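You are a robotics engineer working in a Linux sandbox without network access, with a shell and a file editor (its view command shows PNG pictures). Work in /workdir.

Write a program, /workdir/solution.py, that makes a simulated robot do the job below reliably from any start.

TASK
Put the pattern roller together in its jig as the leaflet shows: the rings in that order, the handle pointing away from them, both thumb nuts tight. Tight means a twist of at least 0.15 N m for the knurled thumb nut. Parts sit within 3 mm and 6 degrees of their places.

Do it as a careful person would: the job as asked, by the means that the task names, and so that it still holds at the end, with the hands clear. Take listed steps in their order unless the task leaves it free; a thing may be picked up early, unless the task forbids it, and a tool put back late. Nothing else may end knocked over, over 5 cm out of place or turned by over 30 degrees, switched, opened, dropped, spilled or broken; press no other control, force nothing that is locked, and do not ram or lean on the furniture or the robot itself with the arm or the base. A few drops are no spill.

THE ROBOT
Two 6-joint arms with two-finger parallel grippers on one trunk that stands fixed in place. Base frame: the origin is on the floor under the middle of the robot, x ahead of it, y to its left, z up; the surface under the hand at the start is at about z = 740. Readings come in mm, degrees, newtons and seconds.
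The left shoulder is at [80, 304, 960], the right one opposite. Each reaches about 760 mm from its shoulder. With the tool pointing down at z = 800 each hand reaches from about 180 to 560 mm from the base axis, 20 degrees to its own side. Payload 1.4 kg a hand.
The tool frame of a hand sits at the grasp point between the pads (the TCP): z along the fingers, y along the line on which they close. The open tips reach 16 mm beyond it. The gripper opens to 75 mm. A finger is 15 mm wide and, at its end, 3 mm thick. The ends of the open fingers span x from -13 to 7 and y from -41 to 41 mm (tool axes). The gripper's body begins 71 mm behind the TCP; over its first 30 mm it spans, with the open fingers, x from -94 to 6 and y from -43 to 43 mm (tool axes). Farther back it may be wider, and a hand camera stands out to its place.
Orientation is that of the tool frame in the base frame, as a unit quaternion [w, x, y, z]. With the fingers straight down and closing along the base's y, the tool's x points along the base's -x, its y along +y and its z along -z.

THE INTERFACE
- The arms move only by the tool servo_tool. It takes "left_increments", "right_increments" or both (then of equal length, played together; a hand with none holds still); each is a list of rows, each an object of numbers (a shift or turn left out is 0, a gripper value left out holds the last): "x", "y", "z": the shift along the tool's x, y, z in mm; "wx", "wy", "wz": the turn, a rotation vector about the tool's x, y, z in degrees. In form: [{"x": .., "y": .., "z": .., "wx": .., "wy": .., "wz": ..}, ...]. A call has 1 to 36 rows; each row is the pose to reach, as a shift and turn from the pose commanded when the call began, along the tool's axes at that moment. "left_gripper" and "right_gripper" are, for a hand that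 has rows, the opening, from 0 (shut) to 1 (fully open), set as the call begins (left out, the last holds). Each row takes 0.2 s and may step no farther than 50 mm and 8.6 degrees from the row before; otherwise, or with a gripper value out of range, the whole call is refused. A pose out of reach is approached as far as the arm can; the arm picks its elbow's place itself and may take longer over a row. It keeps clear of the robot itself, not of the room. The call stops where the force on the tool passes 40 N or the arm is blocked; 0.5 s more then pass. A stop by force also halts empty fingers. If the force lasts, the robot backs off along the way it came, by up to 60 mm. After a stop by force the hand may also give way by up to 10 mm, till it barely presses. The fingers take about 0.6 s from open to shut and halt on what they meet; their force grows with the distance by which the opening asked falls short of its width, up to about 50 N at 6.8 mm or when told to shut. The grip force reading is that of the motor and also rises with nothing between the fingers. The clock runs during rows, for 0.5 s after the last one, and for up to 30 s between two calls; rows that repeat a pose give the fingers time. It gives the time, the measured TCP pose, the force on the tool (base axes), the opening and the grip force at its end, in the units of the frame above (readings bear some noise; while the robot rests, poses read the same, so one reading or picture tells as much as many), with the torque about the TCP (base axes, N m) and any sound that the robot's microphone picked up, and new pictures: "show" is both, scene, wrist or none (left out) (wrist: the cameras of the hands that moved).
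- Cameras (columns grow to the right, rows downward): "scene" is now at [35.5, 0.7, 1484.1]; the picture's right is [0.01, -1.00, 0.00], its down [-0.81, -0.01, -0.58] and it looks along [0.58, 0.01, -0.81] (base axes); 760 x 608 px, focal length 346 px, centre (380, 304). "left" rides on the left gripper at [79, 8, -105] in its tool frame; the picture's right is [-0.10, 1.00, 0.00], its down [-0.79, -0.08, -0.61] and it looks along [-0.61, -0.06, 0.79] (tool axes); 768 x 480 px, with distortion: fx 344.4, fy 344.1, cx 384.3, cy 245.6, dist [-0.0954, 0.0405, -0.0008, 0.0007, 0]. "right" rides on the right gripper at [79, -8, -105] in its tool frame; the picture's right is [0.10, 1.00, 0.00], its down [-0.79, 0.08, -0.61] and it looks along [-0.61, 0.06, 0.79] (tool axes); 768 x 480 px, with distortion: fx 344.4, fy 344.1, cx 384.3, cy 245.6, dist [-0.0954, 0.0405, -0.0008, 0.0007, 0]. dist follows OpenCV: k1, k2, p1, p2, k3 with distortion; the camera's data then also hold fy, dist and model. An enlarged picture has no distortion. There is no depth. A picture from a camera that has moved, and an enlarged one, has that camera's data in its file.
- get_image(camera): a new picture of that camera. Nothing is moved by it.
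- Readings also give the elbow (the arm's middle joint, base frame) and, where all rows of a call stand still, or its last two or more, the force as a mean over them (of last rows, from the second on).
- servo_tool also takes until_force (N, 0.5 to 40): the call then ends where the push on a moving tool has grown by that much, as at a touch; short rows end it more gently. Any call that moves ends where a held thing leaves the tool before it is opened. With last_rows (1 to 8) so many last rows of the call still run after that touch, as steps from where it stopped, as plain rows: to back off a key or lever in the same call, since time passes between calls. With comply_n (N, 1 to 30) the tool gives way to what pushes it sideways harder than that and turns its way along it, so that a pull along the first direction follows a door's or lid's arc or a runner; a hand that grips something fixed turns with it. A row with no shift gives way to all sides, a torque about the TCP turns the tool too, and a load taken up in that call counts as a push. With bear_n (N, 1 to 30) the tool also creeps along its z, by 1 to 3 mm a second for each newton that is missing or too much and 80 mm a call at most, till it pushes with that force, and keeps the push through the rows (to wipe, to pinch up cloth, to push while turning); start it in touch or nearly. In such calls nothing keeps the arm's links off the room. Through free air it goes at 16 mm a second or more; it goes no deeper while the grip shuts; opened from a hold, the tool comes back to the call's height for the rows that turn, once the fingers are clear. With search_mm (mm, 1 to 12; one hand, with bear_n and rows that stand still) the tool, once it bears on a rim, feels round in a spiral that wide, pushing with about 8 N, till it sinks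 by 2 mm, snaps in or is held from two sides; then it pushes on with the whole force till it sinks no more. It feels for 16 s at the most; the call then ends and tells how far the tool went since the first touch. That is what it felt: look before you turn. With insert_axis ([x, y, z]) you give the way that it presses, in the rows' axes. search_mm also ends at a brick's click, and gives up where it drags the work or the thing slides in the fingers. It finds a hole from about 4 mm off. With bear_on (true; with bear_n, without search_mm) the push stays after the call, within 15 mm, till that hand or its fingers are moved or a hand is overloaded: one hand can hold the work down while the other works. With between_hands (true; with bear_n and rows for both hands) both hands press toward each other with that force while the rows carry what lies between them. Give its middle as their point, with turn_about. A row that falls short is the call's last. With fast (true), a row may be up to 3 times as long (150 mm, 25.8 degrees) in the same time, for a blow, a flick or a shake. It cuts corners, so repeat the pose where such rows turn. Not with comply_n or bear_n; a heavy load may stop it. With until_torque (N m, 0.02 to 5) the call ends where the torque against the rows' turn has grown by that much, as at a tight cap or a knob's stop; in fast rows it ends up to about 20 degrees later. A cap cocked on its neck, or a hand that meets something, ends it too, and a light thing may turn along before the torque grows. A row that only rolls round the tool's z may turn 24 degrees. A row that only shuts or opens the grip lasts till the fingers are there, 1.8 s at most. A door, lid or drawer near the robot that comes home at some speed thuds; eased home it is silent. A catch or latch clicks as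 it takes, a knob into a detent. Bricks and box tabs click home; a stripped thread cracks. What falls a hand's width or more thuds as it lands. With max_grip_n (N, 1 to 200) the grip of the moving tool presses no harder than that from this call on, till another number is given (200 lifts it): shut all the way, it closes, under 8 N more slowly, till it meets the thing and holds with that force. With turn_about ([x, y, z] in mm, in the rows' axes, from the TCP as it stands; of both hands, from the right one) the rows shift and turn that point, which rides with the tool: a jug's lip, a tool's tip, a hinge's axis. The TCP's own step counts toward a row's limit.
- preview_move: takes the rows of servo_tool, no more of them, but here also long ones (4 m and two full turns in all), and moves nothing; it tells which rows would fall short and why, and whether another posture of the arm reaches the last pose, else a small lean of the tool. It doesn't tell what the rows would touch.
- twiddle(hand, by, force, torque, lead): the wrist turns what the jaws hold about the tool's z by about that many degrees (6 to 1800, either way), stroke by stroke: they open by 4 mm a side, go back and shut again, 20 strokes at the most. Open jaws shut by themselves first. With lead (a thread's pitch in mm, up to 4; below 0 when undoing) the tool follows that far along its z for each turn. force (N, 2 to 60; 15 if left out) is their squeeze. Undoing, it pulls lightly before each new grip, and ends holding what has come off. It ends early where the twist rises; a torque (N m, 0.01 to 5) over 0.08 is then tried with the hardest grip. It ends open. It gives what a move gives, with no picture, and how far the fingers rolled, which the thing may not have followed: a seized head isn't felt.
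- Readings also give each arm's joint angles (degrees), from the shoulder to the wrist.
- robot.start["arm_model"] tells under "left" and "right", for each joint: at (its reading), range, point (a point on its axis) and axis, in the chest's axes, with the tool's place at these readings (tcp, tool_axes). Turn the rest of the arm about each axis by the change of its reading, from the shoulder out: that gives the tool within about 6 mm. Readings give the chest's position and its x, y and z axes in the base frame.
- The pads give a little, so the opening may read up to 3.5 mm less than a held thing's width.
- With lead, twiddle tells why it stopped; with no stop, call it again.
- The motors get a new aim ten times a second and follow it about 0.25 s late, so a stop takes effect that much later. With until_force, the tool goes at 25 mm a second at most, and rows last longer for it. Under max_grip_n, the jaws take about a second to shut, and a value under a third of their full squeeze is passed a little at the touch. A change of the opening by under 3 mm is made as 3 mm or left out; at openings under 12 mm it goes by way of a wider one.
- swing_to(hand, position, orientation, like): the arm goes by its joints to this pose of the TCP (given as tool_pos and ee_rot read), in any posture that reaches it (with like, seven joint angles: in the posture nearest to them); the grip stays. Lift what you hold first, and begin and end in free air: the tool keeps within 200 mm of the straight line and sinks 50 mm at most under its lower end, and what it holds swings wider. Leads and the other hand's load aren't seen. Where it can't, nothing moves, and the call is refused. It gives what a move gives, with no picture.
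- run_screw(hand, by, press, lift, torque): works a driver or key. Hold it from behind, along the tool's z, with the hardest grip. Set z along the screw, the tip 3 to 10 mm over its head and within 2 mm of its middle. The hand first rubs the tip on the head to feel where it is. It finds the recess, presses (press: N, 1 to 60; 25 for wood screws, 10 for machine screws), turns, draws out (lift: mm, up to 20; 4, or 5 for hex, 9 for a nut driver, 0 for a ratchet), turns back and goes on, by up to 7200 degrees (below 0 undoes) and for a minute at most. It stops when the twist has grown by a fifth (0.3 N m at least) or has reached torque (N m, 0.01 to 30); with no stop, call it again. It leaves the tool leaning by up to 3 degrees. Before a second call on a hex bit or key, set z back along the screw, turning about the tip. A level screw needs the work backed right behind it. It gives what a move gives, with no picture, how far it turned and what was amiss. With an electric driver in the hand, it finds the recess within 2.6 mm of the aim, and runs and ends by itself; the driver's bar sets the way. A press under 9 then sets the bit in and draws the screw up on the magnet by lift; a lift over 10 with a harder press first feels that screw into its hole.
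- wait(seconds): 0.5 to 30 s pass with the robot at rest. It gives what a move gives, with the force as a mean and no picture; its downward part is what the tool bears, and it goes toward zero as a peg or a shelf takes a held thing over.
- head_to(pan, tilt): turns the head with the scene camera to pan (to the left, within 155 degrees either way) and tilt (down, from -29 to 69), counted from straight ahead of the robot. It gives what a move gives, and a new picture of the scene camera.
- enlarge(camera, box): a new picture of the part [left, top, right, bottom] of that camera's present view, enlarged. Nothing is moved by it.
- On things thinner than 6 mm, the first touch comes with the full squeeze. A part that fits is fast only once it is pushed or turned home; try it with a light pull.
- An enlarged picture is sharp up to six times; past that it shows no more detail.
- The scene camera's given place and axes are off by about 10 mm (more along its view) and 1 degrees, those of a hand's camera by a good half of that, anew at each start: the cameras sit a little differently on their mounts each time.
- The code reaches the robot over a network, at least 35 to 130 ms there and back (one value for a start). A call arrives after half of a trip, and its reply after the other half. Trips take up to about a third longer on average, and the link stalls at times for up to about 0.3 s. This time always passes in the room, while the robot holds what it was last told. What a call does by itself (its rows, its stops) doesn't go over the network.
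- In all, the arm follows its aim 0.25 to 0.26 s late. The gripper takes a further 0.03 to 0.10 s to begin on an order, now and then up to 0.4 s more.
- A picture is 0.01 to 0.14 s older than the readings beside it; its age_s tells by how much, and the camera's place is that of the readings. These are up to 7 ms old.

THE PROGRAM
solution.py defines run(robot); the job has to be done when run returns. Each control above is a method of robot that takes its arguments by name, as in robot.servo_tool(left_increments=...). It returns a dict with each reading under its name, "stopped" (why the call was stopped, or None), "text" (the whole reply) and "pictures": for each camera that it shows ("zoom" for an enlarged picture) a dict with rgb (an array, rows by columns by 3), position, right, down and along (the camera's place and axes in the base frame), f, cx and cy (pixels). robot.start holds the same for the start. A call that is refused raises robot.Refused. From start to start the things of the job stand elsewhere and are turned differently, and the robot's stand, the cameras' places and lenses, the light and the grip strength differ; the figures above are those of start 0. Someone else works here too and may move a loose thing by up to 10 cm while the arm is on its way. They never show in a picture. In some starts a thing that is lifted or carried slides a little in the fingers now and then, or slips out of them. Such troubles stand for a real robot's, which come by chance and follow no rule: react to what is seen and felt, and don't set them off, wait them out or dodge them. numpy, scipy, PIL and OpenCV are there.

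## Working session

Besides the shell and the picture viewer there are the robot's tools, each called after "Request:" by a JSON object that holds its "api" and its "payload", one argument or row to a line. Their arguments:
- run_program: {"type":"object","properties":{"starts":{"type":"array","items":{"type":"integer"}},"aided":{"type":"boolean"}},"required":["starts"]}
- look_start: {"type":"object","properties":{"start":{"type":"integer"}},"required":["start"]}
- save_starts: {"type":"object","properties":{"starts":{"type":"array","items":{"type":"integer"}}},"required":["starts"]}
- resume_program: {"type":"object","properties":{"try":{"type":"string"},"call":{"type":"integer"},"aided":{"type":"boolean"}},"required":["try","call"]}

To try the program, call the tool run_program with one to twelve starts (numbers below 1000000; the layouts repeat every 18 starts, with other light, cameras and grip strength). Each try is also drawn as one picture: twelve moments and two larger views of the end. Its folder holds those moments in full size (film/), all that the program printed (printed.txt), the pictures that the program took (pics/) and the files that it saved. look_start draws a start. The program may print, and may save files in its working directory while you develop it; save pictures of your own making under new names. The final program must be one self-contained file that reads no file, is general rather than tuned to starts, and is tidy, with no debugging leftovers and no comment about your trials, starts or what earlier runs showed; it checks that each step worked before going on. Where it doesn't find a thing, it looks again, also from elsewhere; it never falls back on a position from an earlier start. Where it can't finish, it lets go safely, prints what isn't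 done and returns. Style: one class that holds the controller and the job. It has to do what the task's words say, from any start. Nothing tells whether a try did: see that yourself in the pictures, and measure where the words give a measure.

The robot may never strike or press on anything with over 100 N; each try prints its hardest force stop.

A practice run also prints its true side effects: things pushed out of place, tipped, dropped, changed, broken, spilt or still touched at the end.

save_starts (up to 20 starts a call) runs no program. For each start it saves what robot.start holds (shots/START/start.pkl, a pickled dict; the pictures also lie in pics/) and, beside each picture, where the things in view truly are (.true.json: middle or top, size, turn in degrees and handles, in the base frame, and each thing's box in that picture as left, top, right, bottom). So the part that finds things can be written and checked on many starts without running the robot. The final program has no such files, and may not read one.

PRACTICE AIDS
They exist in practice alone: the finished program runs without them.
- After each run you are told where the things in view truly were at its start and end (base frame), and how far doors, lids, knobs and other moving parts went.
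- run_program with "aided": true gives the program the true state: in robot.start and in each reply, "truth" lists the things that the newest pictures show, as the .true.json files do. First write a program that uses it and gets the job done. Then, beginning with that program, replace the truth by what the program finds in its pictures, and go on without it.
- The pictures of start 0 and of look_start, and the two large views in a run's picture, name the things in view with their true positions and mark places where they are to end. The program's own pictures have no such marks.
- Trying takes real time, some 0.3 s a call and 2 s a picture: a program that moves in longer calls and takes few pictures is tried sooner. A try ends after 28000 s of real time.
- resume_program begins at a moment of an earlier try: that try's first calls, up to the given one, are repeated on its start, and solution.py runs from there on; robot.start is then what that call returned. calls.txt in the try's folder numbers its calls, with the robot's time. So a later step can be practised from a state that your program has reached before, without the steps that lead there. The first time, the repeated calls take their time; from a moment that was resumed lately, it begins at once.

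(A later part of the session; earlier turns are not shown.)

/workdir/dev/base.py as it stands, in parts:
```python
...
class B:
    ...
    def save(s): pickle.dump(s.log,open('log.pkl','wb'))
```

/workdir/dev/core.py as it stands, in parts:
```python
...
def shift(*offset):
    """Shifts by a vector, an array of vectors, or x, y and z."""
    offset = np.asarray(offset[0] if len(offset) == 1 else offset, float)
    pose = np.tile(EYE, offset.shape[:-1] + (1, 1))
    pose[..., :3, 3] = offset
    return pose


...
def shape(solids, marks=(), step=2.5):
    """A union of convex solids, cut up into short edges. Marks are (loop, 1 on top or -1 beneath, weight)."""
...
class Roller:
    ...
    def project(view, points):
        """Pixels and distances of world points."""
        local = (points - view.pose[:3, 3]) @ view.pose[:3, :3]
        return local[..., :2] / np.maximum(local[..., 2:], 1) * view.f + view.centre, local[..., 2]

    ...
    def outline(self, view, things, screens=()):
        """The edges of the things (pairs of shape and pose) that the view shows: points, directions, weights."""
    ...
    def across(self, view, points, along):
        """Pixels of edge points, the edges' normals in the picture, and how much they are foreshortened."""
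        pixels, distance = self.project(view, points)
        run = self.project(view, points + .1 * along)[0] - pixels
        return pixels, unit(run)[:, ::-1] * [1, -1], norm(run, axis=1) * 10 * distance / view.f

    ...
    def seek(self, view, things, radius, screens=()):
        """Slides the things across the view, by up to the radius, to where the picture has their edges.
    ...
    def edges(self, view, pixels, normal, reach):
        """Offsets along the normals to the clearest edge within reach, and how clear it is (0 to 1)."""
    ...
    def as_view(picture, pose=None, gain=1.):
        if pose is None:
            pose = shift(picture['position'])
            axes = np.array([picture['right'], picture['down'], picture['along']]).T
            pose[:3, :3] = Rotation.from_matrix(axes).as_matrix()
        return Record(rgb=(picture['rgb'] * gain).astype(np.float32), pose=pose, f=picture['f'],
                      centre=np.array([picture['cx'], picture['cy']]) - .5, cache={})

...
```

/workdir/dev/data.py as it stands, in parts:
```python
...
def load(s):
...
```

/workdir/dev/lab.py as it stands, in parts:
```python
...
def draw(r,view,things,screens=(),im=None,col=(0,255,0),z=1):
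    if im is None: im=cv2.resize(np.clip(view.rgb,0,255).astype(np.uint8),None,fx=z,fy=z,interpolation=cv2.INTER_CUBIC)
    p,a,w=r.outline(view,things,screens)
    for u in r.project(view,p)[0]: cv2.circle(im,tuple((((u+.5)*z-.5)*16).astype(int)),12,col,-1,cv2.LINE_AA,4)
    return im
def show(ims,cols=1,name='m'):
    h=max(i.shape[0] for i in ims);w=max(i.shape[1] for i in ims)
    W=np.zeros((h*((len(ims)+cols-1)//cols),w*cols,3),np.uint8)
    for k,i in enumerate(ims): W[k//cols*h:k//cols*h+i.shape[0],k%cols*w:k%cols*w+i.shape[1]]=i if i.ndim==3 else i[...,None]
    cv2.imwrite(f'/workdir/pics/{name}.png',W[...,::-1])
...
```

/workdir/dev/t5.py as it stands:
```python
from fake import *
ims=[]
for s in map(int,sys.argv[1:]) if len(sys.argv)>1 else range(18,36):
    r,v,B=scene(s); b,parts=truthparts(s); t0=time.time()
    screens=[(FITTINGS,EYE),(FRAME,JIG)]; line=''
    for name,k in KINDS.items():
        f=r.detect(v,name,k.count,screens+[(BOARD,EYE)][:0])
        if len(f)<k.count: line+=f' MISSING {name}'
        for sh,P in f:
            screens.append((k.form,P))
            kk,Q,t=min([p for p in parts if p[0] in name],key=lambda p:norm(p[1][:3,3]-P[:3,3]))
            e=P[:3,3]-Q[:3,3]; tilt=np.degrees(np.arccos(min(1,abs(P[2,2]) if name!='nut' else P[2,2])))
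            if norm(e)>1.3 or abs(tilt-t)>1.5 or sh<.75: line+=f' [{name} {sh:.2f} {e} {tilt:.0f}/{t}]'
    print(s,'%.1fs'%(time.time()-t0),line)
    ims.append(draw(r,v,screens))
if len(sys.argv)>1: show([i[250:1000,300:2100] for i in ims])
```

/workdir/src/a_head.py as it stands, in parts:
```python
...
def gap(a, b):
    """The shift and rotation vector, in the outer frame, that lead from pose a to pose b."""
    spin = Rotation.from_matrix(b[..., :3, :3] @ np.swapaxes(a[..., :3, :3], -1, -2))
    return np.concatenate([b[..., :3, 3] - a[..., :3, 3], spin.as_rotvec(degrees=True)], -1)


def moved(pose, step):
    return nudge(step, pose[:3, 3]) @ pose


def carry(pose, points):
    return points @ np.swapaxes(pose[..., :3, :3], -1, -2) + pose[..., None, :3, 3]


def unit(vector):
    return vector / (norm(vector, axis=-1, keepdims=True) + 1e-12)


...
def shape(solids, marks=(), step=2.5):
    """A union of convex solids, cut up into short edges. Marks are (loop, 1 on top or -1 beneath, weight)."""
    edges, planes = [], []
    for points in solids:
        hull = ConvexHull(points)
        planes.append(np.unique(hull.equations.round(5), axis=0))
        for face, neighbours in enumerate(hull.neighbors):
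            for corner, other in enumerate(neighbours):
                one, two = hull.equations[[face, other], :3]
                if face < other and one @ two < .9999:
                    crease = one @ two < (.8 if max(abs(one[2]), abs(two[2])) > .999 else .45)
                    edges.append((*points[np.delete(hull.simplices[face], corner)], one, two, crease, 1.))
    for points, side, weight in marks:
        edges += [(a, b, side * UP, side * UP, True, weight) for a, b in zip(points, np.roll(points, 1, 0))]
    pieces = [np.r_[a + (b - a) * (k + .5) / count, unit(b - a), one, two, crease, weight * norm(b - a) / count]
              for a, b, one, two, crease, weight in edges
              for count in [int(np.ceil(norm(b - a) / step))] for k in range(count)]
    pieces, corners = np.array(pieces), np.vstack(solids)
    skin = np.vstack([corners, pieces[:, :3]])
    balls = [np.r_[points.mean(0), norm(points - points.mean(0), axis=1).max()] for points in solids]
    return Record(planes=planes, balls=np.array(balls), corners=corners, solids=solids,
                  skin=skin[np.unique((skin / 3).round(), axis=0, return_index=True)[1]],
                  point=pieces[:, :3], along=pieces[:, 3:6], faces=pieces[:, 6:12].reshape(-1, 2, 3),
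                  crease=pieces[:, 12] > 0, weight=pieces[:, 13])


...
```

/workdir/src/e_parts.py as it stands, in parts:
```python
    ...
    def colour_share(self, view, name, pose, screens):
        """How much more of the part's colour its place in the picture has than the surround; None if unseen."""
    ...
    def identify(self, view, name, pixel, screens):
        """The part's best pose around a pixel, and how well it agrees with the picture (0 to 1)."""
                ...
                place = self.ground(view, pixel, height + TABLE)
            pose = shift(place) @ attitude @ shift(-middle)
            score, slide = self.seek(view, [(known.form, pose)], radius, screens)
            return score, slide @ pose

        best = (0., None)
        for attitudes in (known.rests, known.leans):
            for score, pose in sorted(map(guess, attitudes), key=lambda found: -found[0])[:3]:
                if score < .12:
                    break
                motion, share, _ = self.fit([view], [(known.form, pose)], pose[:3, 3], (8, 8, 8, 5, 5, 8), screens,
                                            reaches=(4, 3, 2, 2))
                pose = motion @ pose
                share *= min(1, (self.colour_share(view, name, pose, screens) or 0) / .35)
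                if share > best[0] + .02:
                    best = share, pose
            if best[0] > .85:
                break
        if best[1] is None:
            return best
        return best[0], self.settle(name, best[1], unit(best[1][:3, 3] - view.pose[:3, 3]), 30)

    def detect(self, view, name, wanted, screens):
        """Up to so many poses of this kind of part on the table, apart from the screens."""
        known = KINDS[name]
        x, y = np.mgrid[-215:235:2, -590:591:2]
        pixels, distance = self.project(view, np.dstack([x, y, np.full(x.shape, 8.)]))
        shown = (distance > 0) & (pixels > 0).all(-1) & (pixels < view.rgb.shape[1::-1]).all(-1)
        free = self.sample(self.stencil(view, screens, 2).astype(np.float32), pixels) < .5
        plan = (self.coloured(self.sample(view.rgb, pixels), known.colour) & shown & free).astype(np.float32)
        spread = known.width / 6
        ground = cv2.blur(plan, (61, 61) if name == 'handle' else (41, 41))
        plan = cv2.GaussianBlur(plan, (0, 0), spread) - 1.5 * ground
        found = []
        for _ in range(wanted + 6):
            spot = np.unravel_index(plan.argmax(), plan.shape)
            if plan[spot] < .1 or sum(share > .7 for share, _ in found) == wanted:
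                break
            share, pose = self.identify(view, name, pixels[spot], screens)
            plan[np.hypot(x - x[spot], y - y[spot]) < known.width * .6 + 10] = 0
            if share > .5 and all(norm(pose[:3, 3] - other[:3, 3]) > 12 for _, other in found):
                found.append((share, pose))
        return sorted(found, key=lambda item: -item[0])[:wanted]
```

```bash
cd /workdir && python3 - <<'E'
s=open('src/e_parts.py').read()
s=s.replace("""                motion, share, _ = self.fit([view], [(known.form, pose)], pose[:3, 3], (8, 8, 8, 5, 5, 8), screens,
                                            reaches=(4, 3, 2, 2))
                pose = motion @ pose
                share *= min(1, (self.colour_share(view, name, pose, screens) or 0) / .35)
                if share > best[0] + .02:
                    best = share, pose
            if best[0] > .85:
                break
""","""                pose = self.fit([view], [(known.form, pose)], pose[:3, 3], (8, 8, 8, 5, 5, 8), screens,
                                reaches=(4, 3, 2, 2))[0] @ pose
                score = self.seek(view, [(known.form, pose)], 0, screens)[0]
                score *= min(1, (self.colour_share(view, name, pose, screens) or 0) / .35)
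                if score > best[0] + .015:
                    best = score, pose
            if best[0] > .85:
                break
""")
s=s.replace("if score < .12:","if score < .3:")
s=s.replace("for _ in range(wanted + 6):","for _ in range(wanted + 10):")
s=s.replace("""            if plan[spot] < .1 or sum(share > .7 for share, _ in found) == wanted:
                break
            share, pose = self.identify(view, name, pixels[spot], screens)""","""            if plan[spot] < .1 or sum(score > .68 for score, _ in found) == wanted:
                break
            score, pose = self.identify(view, name, pixels[spot], screens)""")
s=s.replace("""            if share > .5 and all(norm(pose[:3, 3] - other[:3, 3]) > 12 for _, other in found):
                found.append((share, pose))""","""            if score > .6 and all(norm(pose[:3, 3] - other[:3, 3]) > 12 for _, other in found):
                found.append((score, pose))""")
open('src/e_parts.py','w').write(s)
E
cd dev && sed -i 's/sh<.75/sh<.72/' t5.py && time python3 t5.py
```

```text
18 4.4s  [handle 0.71 [ 0.39 -0.79 -0.02] 90/0]
19 3.0s  [yellow ring 0.87 [-0.86 -0.07  0.91] 14/19]
20 3.7s 
21 4.0s  [yellow ring 0.86 [-1.09  0.14  1.16] 12/19] [handle 0.69 [-0.27 -0.57  0.  ] 0/0]
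22 4.5s 
23 4.6s  [pink ring 0.69 [-0.31  0.04  0.  ] 0/0]
24 3.0s 
25 3.3s 
26 4.2s 
27 9.8s 
28 3.0s  [pink ring 0.71 [-0.38 -0.06  0.  ] 0/0]
29 3.1s  [pink ring 0.71 [-0.32 -0.    0.  ] 0/0]
30 3.2s 
31 4.3s 
32 3.3s 
33 3.9s 
34 4.8s  [yellow ring 0.85 [-0.17 -0.29 -0.11] 33/31] [bush 0.69 [ 0.01 -0.23  0.  ] 0/0]
35 4.3s  [teal ring 0.85 [ 0.15  0.58 -0.05] 29/27] [pink ring 0.71 [-0.2  -0.01  0.  ] 0/0] [yellow ring 0.88 [0.43 0.01 0.46] 31/29]
real	1m26.370s
user	1m20.854s
sys	0m1.989s
```

```bash
cd /workdir/dev && cat > t10.py <<'E'
from fake import *
import pickle
d=pickle.load(open('../shots/0/start.pkl','rb'))
print(d.keys()); print({k:(v if k!='rgb' else v.shape) for k,v in d['pictures']['left'].items()})
print(d['arm_model']['left'])
L,o=data.load(18)
for t,p,r,k in o:
    if t.startswith('fingers'): print({a:b for a,b in p.items() if a!='rgb'}); print(r['left_ee_rot'],r.keys()); print(r['text'])
E
python3 t10.py; ls ../runs/009_start8/film | head -20
```

```text
dict_keys(['stopped', 'text', 'time_s', 'left_tool_pos', 'left_ee_rot', 'left_wrist_force', 'left_ft_torque', 'left_gripper_width', 'left_grip_force', 'left_joint angles', 'left_elbow', 'right_tool_pos', 'right_ee_rot', 'right_wrist_force', 'right_ft_torque', 'right_gripper_width', 'right_grip_force', 'right_joint angles', 'right_elbow', 'chest position', 'chest axes', 'head pan, tilt', 'pictures', 'arm_model'])
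{'position': array([ 206.2,  367.1, 1102. ]), 'right': array([ 0.1,  1. , -0. ]), 'down': array([ 0.79, -0.08,  0.61]), 'along': array([ 0.61, -0.06, -0.79]), 'f': 344.4, 'cx': 384.3, 'cy': 245.6, 'fy': 344.1, 'dist': array([-0.1 ,  0.04, -0.  ,  0.  ,  0.  ]), 'model': 'radial', 'age_s': 0.034, 'rgb': (480, 768, 3)}
{'at': [-12.42, 0.8, 0.0, 99.97, 79.38, 89.82, -12.5], 'range': [[-148.0, 173.0], [-88.0, 118.0], [0.0, 0.0], [2.0, 175.0], [-88.0, 88.0], [2.0, 178.0], [-118.0, 118.0]], 'point': [[60.0, 300.0, -40.9], [79.5, 304.3, 0.0], [79.5, 304.3, 0.0], [83.1, 305.1, 264.0], [329.1, 359.3, 277.2], [367.5, 367.7, 203.1], [328.9, 359.1, 167.9]], 'axis': [[0.0, 0.0, -1.0], [-0.2152, 0.9766, 0.0], [0.0, 0.0, 0.0], [-0.2152, 0.9766, 0.0], [-0.2152, 0.9766, 0.0], [0.9766, 0.2152, -0.0025], [0.0018, 0.0037, 1.0]], 'slides': [False, False, False, False, False, False, False], 'tcp': [284.6, 358.7, 36.9], 'tool_axes': [[-1.0, 0.0014, 0.0018], [0.0014, 1.0, -0.0037], [-0.0018, -0.0037, -1.0]]}
{'position': array([ 311.5,  268.5, 1067.1]), 'right': array([ 0.1 ,  0.99, -0.04]), 'down': array([ 0.92, -0.08,  0.39]), 'along': array([ 0.39, -0.07, -0.92]), 'f': 859.9, 'cx': 385.1, 'cy': 219.1, 'age_s': 0.079}
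[-0.127, 0.005, 0.992, -0.004] dict_keys(['stopped', 'text', 'time_s', 'left_tool_pos', 'left_ee_rot', 'left_wrist_force', 'left_ft_torque', 'left_gripper_width', 'left_grip_force', 'left_joint angles', 'left_elbow', 'right_tool_pos', 'right_ee_rot', 'right_wrist_force', 'right_ft_torque', 'right_gripper_width', 'right_grip_force', 'right_joint angles', 'right_elbow', "left joints allow a turn about the tool's z of", 'chest position', 'chest axes', 'head pan, tilt', 'truth', 'pictures'])
time_s: 10.5
left_tool_pos: [361.0, 259.2, 945.7]
left_ee_rot: [-0.127, 0.005, 0.992, -0.004]
left_wrist_force: [-4.7, 0.6, -1.9]
left_ft_torque: [0.0, -0.1, -0.02]
left_gripper_width: 74.9
left_grip_force: 0.2
left_joint angles: [5.9, 30.7, 0.0, 77.6, 86.2, 88.1, 5.2]
left_elbow: [213.9, 284.0, 1186.9]
right_tool_pos: [230.2, -452.3, 1020.0]
right_ee_rot: [-0.002, 0.001, 1.0, -0.003]
right_wrist_force: [-1.8, 1.1, -1.2]
right_ft_torque: [-0.06, 0.01, -0.03]
right_gripper_width: 74.9
right_grip_force: 0.2
right_joint angles: [-35.2, -1.5, 0.0, 97.0, 84.5, 90.3, -35.2]
right_elbow: [70.8, -307.8, 1224.0]
left joints allow a turn about the tool's z of: [130.0, -110.0]
chest position: [0.0, -0.0, 960.0]
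chest axes: [[1.0, 0.0, 0.0], [0.0, 1.0, 0.0], [0.0, 0.0, 1.0]]
head pan, tilt: [0.1, 55.1]
{'position': array([ 301.7, -155.4, 1068.2]), 'right': array([-0.1 ,  0.99,  0.03]), 'down': array([0.91, 0.08, 0.41]), 'along': array([ 0.4 ,  0.06, -0.91]), 'f': 859.9, 'cx': 385.1, 'cy': 219.1, 'age_s': 0.095}
[0.004, -0.002, 1.0, -0.002] dict_keys(['stopped', 'text', 'time_s', 'left_tool_pos', 'left_ee_rot', 'left_wrist_force', 'left_ft_torque', 'left_gripper_width', 'left_grip_force', 'left_joint angles', 'left_elbow', 'right_tool_pos', 'right_ee_rot', 'right_wrist_force', 'right_ft_torque', 'right_gripper_width', 'right_grip_force', 'right_joint angles', 'right_elbow', 'right hand out of reach, approached as far as the arm can', "right joints allow a turn about the tool's z of", 'chest position', 'chest axes', 'head pan, tilt', 'truth', 'pictures'])
time_s: 35.0
left_tool_pos: [231.8, 450.7, 1021.4]
left_ee_rot: [0.004, -0.002, 1.0, -0.002]
left_wrist_force: [0.3, 0.3, 1.2]
left_ft_torque: [-0.01, -0.03, -0.02]
left_gripper_width: 74.9
left_grip_force: 0.0
left_joint angles: [-35.1, -1.5, 0.0, 96.6, 84.7, 89.6, -34.9]
left_elbow: [70.9, 307.0, 1223.9]
right_tool_pos: [354.7, -147.1, 947.3]
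right_ee_rot: [-0.12, -0.003, 0.993, 0.001]
right_wrist_force: [-4.6, -1.5, -0.8]
right_ft_torque: [-0.02, -0.08, 0.05]
right_gripper_width: 74.9
right_grip_force: 0.0
right_joint angles: [22.1, 34.9, 0.0, 70.2, 87.7, 84.7, 21.1]
right_elbow: [217.9, -236.0, 1177.1]
right hand out of reach, approached as far as the arm can: row 12 (row 12: joint 4 at its end (1 is at the shoulder); short by 10.0 mm and 1.0 degrees)
right joints allow a turn about the tool's z of: [100.0, -140.0]
chest position: [0.0, -0.0, 960.0]
chest axes: [[1.0, 0.0, 0.0], [0.0, 1.0, 0.0], [0.0, 0.0, 1.0]]
head pan, tilt: [0.1, 55.1]
00_0s.png
01_15s.png
02_38s.png
03_55s.png
04_75s.png
05_95s.png
06_125s.png
07_155s.png
08_185s.png
09_220s.png
10_279s.png
11_317s.png
```

```bash
cd /workdir/dev && cat > t11.py <<'E'
from fake import *
r=Roller.__new__(Roller)
def readpose(d,h):
    w,x,y,z=d[h+'_ee_rot']; P=shift(d[h+'_tool_pos']); P[:3,:3]=Rotation.from_quat([x,y,z,w]).as_matrix(); return P
def section(z,x0,y): return [[x,yy,z] for x,yy in ((6,0),(x0,0),(6,y),(x0+2,3))]
def finger(p):
    s=p[0]; X=lambda z:-9+s*(z-16)
    a=section(16,-9,p[1]); b=section(p[2],X(p[2]),p[3]); c=section(-55,X(-55),p[4])
    return [np.array(a+b,float),np.array(b+c,float)]
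def fingers(p,w):
    F=finger(p); return [(shape([q*[1,sg,1] for q in F],step=1.5),shift(0,sg*w/2,0)) for sg in(1,-1)]
V=[]
for s in range(18,36):
    L,o=data.load(s)
    for t,p,rd,k in o:
        if t.startswith('fingers'):
            h=t.split()[1]; v=r.as_view(p); v.pose=inv(readpose(rd,h))@v.pose; V.append((v,rd[h+'_gripper_width']))
if __name__=='__main__':
    p=[.907,3,-12,6,22]
    ims=[];S=[];R=[]
    for v,w in V:
        F=fingers(p,w); sc,M=r.seek(v,F,14); v.pose=inv(M)@v.pose; v0=M@v.pose
        M,sh,I=r.fit([v],F,np.array([0,0,0.]),(8,8,8,1,1,1),reaches=(20,12,8,5,3,2,2)); v.pose=inv(M)@v.pose
        S.append(np.r_[gap(v0,v.pose),sc,sh]); ims.append(draw(r,v,F))
    S=np.array(S); print(S); print(S.mean(0),S.std(0)); show(ims[:4],2)
E
python3 t11.py
```

```text
[[ -6.56   2.49  -1.26  -1.09   4.67   0.26   0.33   0.41]
 [ -4.09  -6.89  -2.62  -1.5    1.26   0.32   0.3    0.28]
 [ -6.89  -2.86 -14.23  -0.09   5.57   1.27   0.28   0.47]
 [-10.06   0.05  -2.93   0.3    4.68  -0.67   0.33   0.44]
 [ -1.54   2.53  -4.4   -1.82   2.52   1.25   0.26   0.31]
 [ -3.54  -5.68  -0.72  -0.6    1.27   0.94   0.26   0.3 ]
 [ -2.7    5.79   1.47   1.62   3.23   0.09   0.24   0.28]
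 [ -4.94  -8.3   -5.21   0.38   3.79  -0.36   0.35   0.37]
 [ -7.72   1.66  -7.53  -0.13   4.51   0.2    0.42   0.4 ]
 [ -3.46  -0.94  -2.96  -0.75   1.59  -0.2    0.25   0.32]
 [  2.66   1.69  -3.19  -2.15   2.53   0.04   0.3    0.39]
 [ -0.95   1.63   2.09   2.12   0.39  -0.45   0.26   0.39]
 [ -6.65   2.87 -13.67   0.21   5.9    1.09   0.3    0.42]
 [ -6.42  -0.48  -0.38   1.02   3.28   1.32   0.27   0.29]
 [-12.96  -4.36  -3.36  -0.88   3.84   0.98   0.28   0.32]
 [-13.9   -1.79  -6.16   0.66   3.42  -1.72   0.3    0.31]
 [  1.24   2.38  -0.02  -3.01  -1.66   1.85   0.27   0.27]
 [ -5.54   1.91 -10.83   0.42   4.58  -1.06   0.33   0.41]
 [  2.58   0.85   0.59   1.63   0.68  -1.04   0.27   0.26]
 [-12.36  -2.69  -5.22   0.41   5.01  -1.46   0.37   0.44]
 [ -6.52   0.58 -10.03  -0.61   5.19   0.35   0.35   0.43]
 [ -7.97  -1.49  -7.49   0.46   4.6    0.01   0.44   0.39]
 [ -4.76   3.69  -8.24  -0.5    5.9    0.77   0.42   0.46]
 [ -0.54   0.01   0.55  -1.67  -0.03   0.06   0.33   0.32]
 [ -1.19   5.29   3.47   2.07   0.82  -0.74   0.26   0.27]
 [ -3.71   2.5   -1.27   1.27   2.44  -0.25   0.29   0.23]
 [ -9.98  -0.27  -4.18  -0.39   4.05  -0.34   0.37   0.36]
 [-10.56   3.02  -1.04   0.76   3.8    1.69   0.25   0.29]
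 [ -6.37   2.79  -3.39  -0.67   3.95  -1.08   0.37   0.37]
 [-10.27   4.31  -4.02  -0.03   4.31  -0.78   0.34   0.39]
 [ -8.94   1.95  -3.88  -0.8    3.63  -0.88   0.43   0.38]
 [ -3.89  -2.5    0.36  -2.65   2.21  -0.78   0.29   0.3 ]
 [ -9.35   1.18 -13.12  -0.75   4.21  -0.48   0.29   0.43]
 [-10.12   1.    -6.55   0.9    4.44   0.11   0.41   0.55]
 [-11.36   1.62  -0.24  -0.18   5.38   1.33   0.29   0.35]
 [ -7.23   1.7   -3.22   0.44   4.86  -0.47   0.4    0.41]]
[-6.01  0.42 -3.97 -0.15  3.36  0.03  0.32  0.36] [4.21 3.15 4.37 1.21 1.8  0.9  0.06 0.07]
```

View /workdir/pics/m.png

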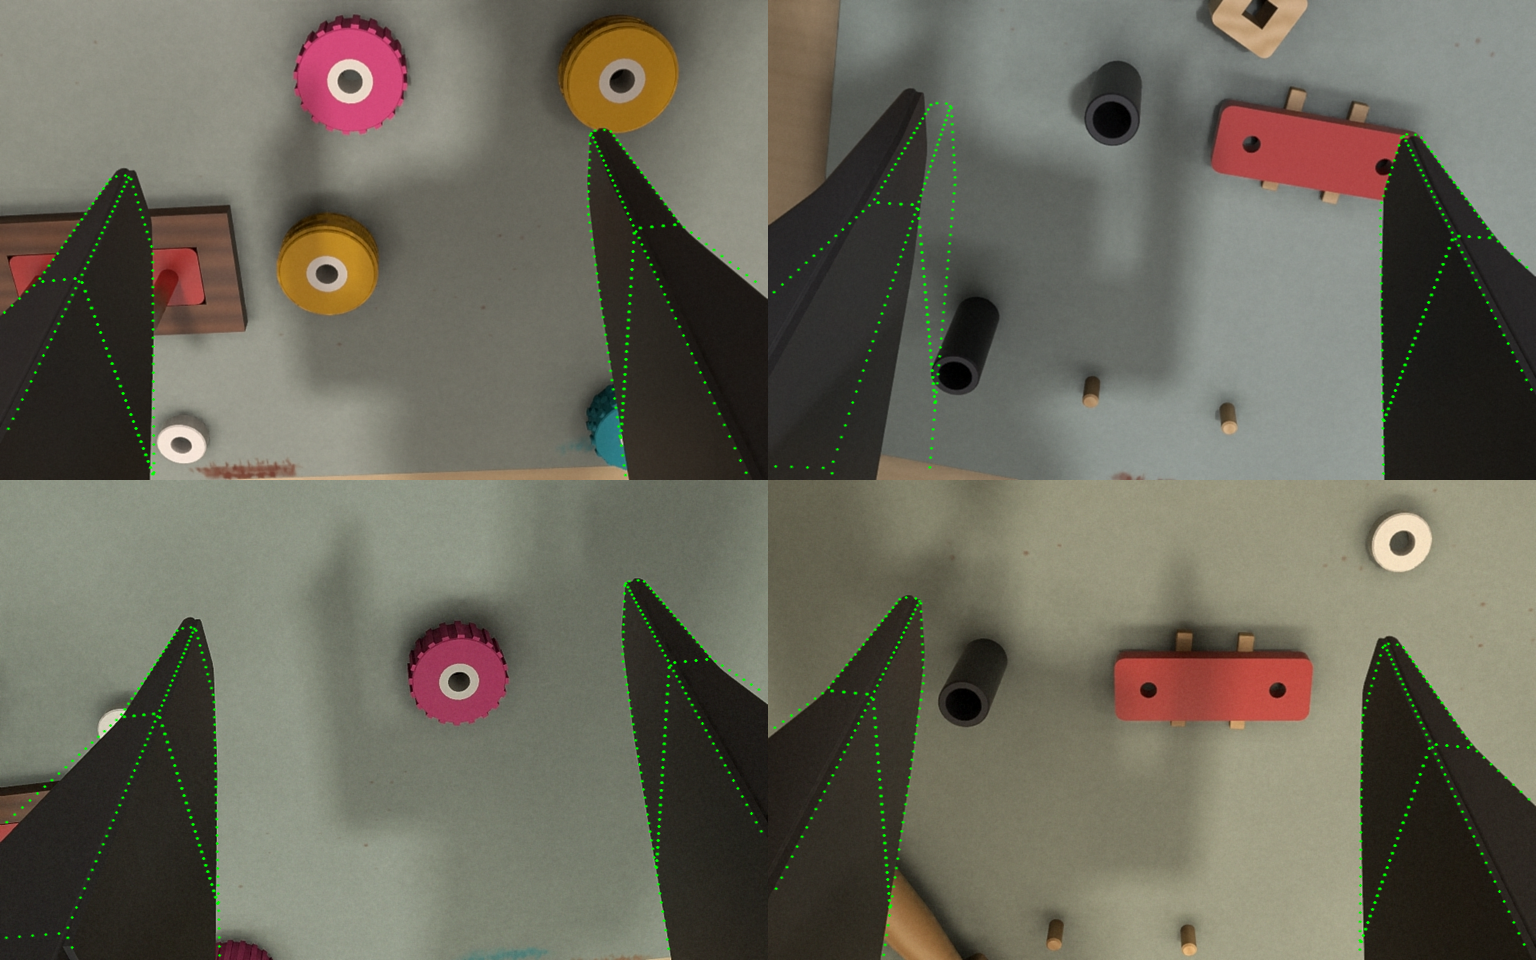

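```bash
cd /workdir && python3 - <<'E'
s=open('src/a_head.py').read()
s=s.replace("pieces, corners = np.array(pieces), np.vstack(solids)","pieces, corners = np.array(pieces), np.vstack(solids or [points for points, _, _ in marks])")
open('src/a_head.py','w').write(s)
E
cd dev && cat > t12.py <<'E'
from t11 import *
from scipy.optimize import least_squares
def poly(p):
    # slant far, B, A(inner), tip outer, kink, far
    return np.array([[p[0]+p[1]*-54,0,-38],[p[0],0,p[2]],[6,0,16],[6,p[3],p[4]],[p[9],p[5],p[6]],[p[10],p[7],-45]])
def wire(p,w):
    P=poly(p); return [(shape([],[(P*[1,sg,1],-1,1)],step=1.),shift(0,sg*w/2,0)) for sg in(1,-1)]
p=np.array([-9,.907,16,3,16,6,-10,24,0,6,6.])
N=[v.pose.copy() for v,w in V]
def init(p):
    F=wire(p,74.9)
    for (v,w),n in zip(V,N):
        best=(0,)
        for d in np.arange(-14,15,2.):
            v.pose=n@shift(0,0,d); sc,M=r.seek(v,F,14)
            if sc>best[0]: best=sc,inv(M)@v.pose
        v.pose=best[1]
init(p)
def distseg(u,Q):
    a=Q[:-1];d=Q[1:]-a;t=np.clip(((u[:,None]-a)*d).sum(2)/(d*d).sum(1),0,1)
    e=u[:,None]-a-t[...,None]*d; k=norm(e,axis=2).argmin(1); e=e[np.arange(len(u)),k]; n=unit(d)[k]
    return e[:,0]*n[:,1]-e[:,1]*n[:,0]
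for reach in (12,8,4,3):
    OBS=[]
    for v,w in V:
        o=[]
        for F in wire(p,w):
            pt,al,_=r.outline(v,[F]); k=np.array([abs(distseg(r.project(v,x[None])[0],r.project(v,carry(F[1],F[0].corners))[0]))[0]<.01 for x in pt]); pt,al=pt[k],al[k]
            u,n,seen=r.across(v,pt,al); off,st=r.edges(v,u,n,reach); o.append((u+n*off[:,None])[st>.8])
        OBS.append(o)
    X=np.array([gap(n,v.pose) for n,(v,w) in zip(N,V)])
    def one(p,i,x):
        v,w=V[i]; v.pose=moved(N[i],x); P=poly(p)
        return np.r_[np.concatenate([distseg(u,r.project(v,P*[1,sg,1]+[0,sg*w/2,0])[0]) for u,sg in zip(OBS[i],(1,-1))]),x/[5,5,5,.6,.6,.6]*1.]
    def res(z): return np.concatenate([one(z[:11],i,z[11+6*i:17+6*i]) for i in range(len(V))]+[(z[:11]-[-9,.907,16,3,16,6,-10,24,0,6,6.])*[1,1,1,1,1,.1,.1,.1,1,1,1]])
    from scipy.sparse import lil_matrix
    L=[len(one(p,i,X[i])) for i in range(len(V))]; J=lil_matrix((sum(L)+11,11+6*len(V))); J[:,:11]=1; a=0
    for i,l in enumerate(L): J[a:a+l,11+6*i:17+6*i]=1; a+=l
    s=least_squares(res,np.r_[p,X.ravel()],jac_sparsity=J,loss='soft_l1',f_scale=.5,max_nfev=40,x_scale='jac'); res(s.x); p=s.x[:11]; X=s.x[11:].reshape(-1,6)
    print(reach,p,np.median(abs(s.fun)),X.mean(0),X.std(0))
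print(poly(p)); np.save('mounts.npy',X)
show([draw(r,v,wire(p,w)) for v,w in V[:4]],2)
E
time python3 t12.py
```

```text
12 [ -8.76   0.73  18.44   1.81  13.89   6.2  -11.87  16.11   0.     6.23   9.7 ] 0.4290196315518241 [-1.39  1.51  2.54  0.11 -0.06  0.24] [4.68 3.93 5.58 1.06 0.5  1.22]
8 [ -6.78   0.69  15.56   2.95  17.31   4.81 -16.91  12.     0.    11.11  15.05] 0.31002024396560857 [ 1.21  1.12  0.13  0.03 -0.01  0.12] [4.32 4.02 5.94 1.3  0.48 1.29]
4 [ -6.77   0.69  15.55   3.04  16.97   4.66 -17.19  11.33   0.    11.37  15.66] 0.30238901692292564 [ 1.23  1.06  0.11  0.02 -0.    0.1 ] [4.26 4.05 5.94 1.34 0.46 1.3 ]
3 [ -6.74   0.69  15.54   3.03  17.1    4.68 -17.18  11.37   0.    11.37  15.64] 0.30105293625180907 [1.24 1.05 0.09 0.02 0.01 0.1 ] [4.23 4.   5.94 1.33 0.43 1.28]
[[-43.86   0.   -38.  ]
 [ -6.74   0.    15.54]
 [  6.     0.    16.  ]
 [  6.     3.03  17.1 ]
 [ 11.37   4.68 -17.18]
 [ 15.64  11.37 -45.  ]]
real	0m32.334s
user	0m30.462s
sys	0m0.700s
```

View /workdir/pics/m.png

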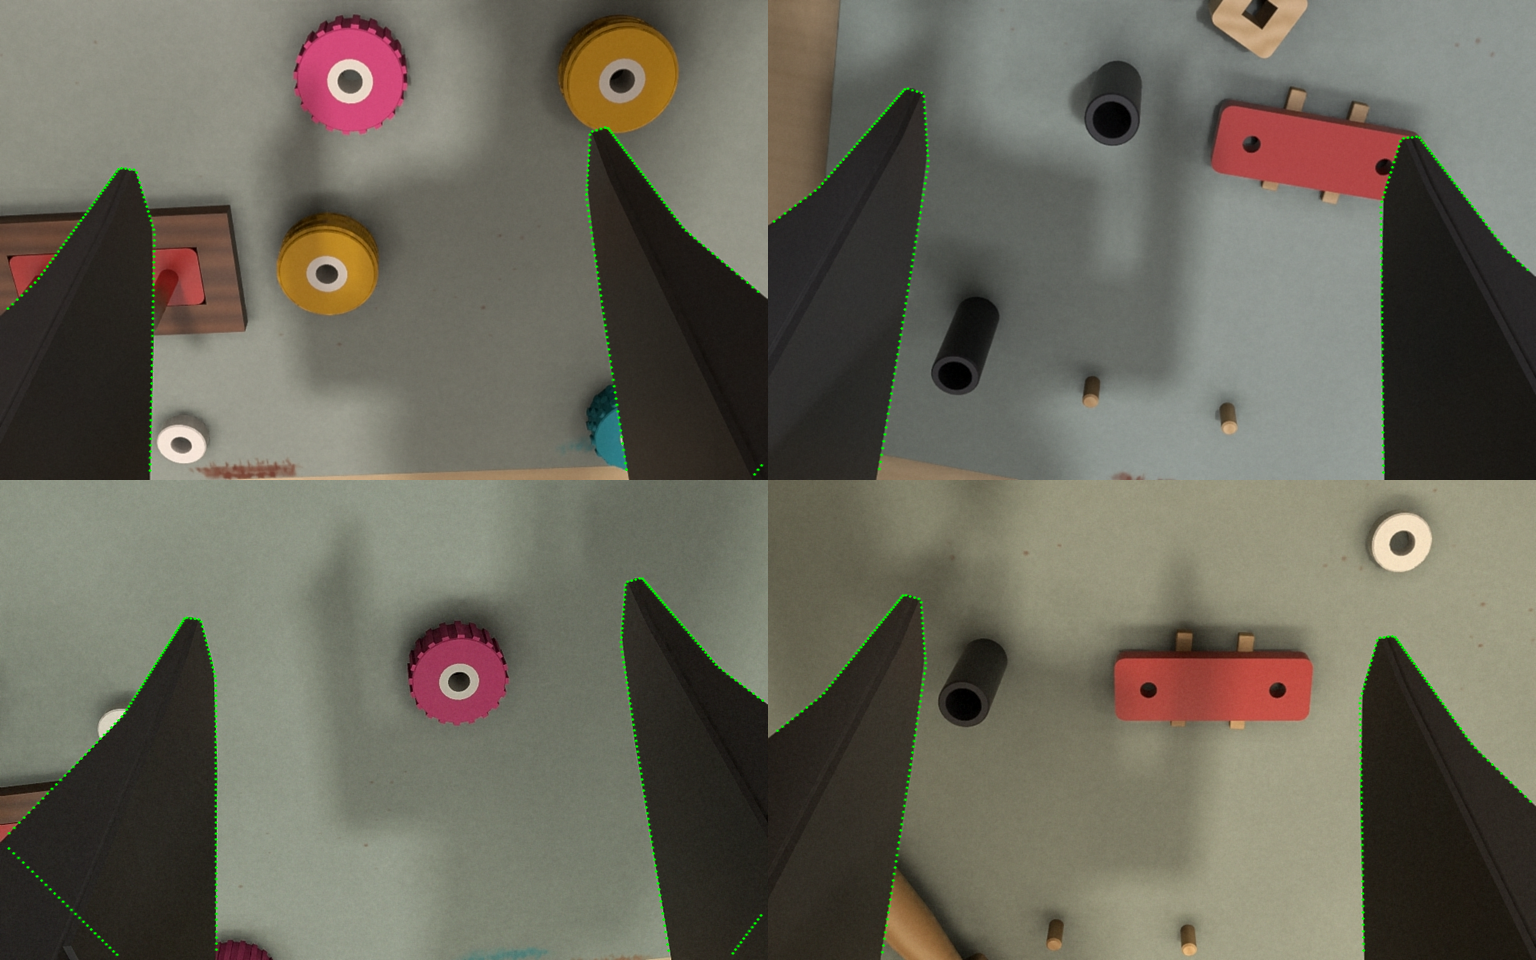

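```bash
cd /workdir/dev && python3 - <<'E'
import numpy as np
np.set_printoptions(precision=2,suppress=True,linewidth=200)
X=np.load('mounts.npy')
for k in(0,1): print(X[k::2].mean(0),X[k::2].std(0))
print(np.corrcoef(X.T))
print(X[:12])
E
```

```text
[ 3.   -1.42 -1.93 -0.96  0.06 -0.56] [3.98 2.25 6.22 0.37 0.4  0.35]
[-0.53  3.52  2.1   1.   -0.03  0.76] [3.71 3.84 4.88 1.21 0.45 1.51]
[[ 1.   -0.01 -0.74 -0.08  0.24  0.08]
 [-0.01  1.    0.17  0.65 -0.31  0.69]
 [-0.74  0.17  1.    0.23 -0.17  0.18]
 [-0.08  0.65  0.23  1.   -0.3   0.9 ]
 [ 0.24 -0.31 -0.17 -0.3   1.   -0.37]
 [ 0.08  0.69  0.18  0.9  -0.37  1.  ]]
[[  3.47   0.18   1.85  -1.35   0.42  -0.73]
 [ -4.92   1.17   5.08   1.04  -0.29   0.01]
 [  6.92  -6.35  -9.21  -0.5   -0.1   -0.16]
 [  0.27   2.24   0.22   0.54   0.27   0.28]
 [  8.13   0.73 -11.3   -0.91   0.41  -0.04]
 [ -4.46   0.77   6.92   1.15   0.22   0.67]
 [ -0.63  -2.71  10.21  -0.88   0.36  -0.29]
 [  9.    16.14   1.65   5.67  -1.01   6.84]
 [  3.53  -0.73  -4.02  -0.43  -0.13  -0.75]
 [ -6.19   6.88  10.27   0.58  -0.12   0.05]
 [ 11.07   0.14  -9.68  -1.21   0.89  -1.14]
 [ -1.15   0.33   5.76   1.12  -0.4    0.71]]
```

```bash
cd /workdir/dev && python3 - <<'E'
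s=open('t12.py').read()
s=s.replace("[[p[0]+p[1]*-54,0,-38],[p[0],0,p[2]],","[[p[0]+p[1]*-54,p[8],-38],[p[0],0,p[2]],")
s=s.replace("p=np.array([-9,.907,16,3,16,6,-10,24,0,6,6.])","p=np.array([-7,.7,15.6,3,17,7,-14,18,0,6,6.])")
s=s.replace("x/[5,5,5,.6,.6,.6]*1.]","x/[5,5,5,.6,.6,.6]*1.]").replace("def res(z): return np.concatenate([one(","def res(z): return np.concatenate([one(")
s=s.replace("[one(z[:11],i,z[11+6*i:17+6*i]) for i in range(len(V))]","[one(z[:11],i,z[11+6*i:17+6*i]) for i in range(len(V))]")
s=s.replace("return np.r_[np.concatenate([distseg(u,r.project(v,P*[1,sg,1]+[0,sg*w/2,0])[0]) for u,sg in zip(OBS[i],(1,-1))]),","e=np.concatenate([distseg(u,r.project(v,P*[1,sg,1]+[0,sg*w/2,0])[0]) for u,sg in zip(OBS[i],(1,-1))])\n        return np.r_[e/(1+(e/1.)**2)**.25*.7,")
s=s.replace("loss='soft_l1',f_scale=.5,max_nfev=40,x_scale='jac'","max_nfev=60,x_scale='jac',tr_options=dict(atol=1e-10,btol=1e-10)").replace("[1,1,1,1,1,.1,.1,.1,1,1,1]","[.3,1,1,1,1,.1,.1,.1,.3,.3,.3]")
s=s.replace("X.mean(0),X.std(0))","X[::2].mean(0),X[1::2].mean(0),X.std(0))")
open('t12.py','w').write(s)
E
time python3 t12.py
```

```text
12 [ -6.77   0.9   15.41   3.05  17.13   7.8  -10.67  21.79   2.5    6.26   6.52] 0.17017045222274266 [ 2.96  1.22 -1.72 -0.1   0.04 -0.12] [-0.85  0.21  2.02  0.02  0.03  0.06] [4.64 3.66 5.83 0.25 0.34 0.28]
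8 [ -6.76   0.89  15.38   3.07  17.16   7.79 -10.74  21.91   2.49   6.33   6.43] 0.1415506254760831 [ 3.    1.25 -1.73 -0.1   0.04 -0.11] [-0.82  0.18  2.02  0.02  0.03  0.04] [4.63 3.66 5.84 0.25 0.34 0.28]
4 [ -6.75   0.9   15.39   3.07  17.18   7.8  -10.72  21.93   2.53   6.32   6.42] 0.17448401492049007 [ 3.01  1.21 -1.73 -0.1   0.04 -0.12] [-0.81  0.21  2.02  0.03  0.03  0.06] [4.64 3.65 5.84 0.25 0.34 0.29]
3 [ -6.73   0.9   15.39   3.07  17.19   7.8  -10.73  21.96   2.51   6.32   6.4 ] 0.1734688774123614 [ 3.01  1.21 -1.73 -0.11  0.04 -0.12] [-0.81  0.21  2.02  0.02  0.03  0.05] [4.63 3.65 5.84 0.25 0.34 0.29]
[[-55.11   2.51 -38.  ]
 [ -6.73   0.    15.39]
 [  6.     0.    16.  ]
 [  6.     3.07  17.19]
 [  6.32   7.8  -10.73]
 [  6.4   21.96 -45.  ]]
real	0m25.736s
user	0m24.190s
sys	0m0.663s
```

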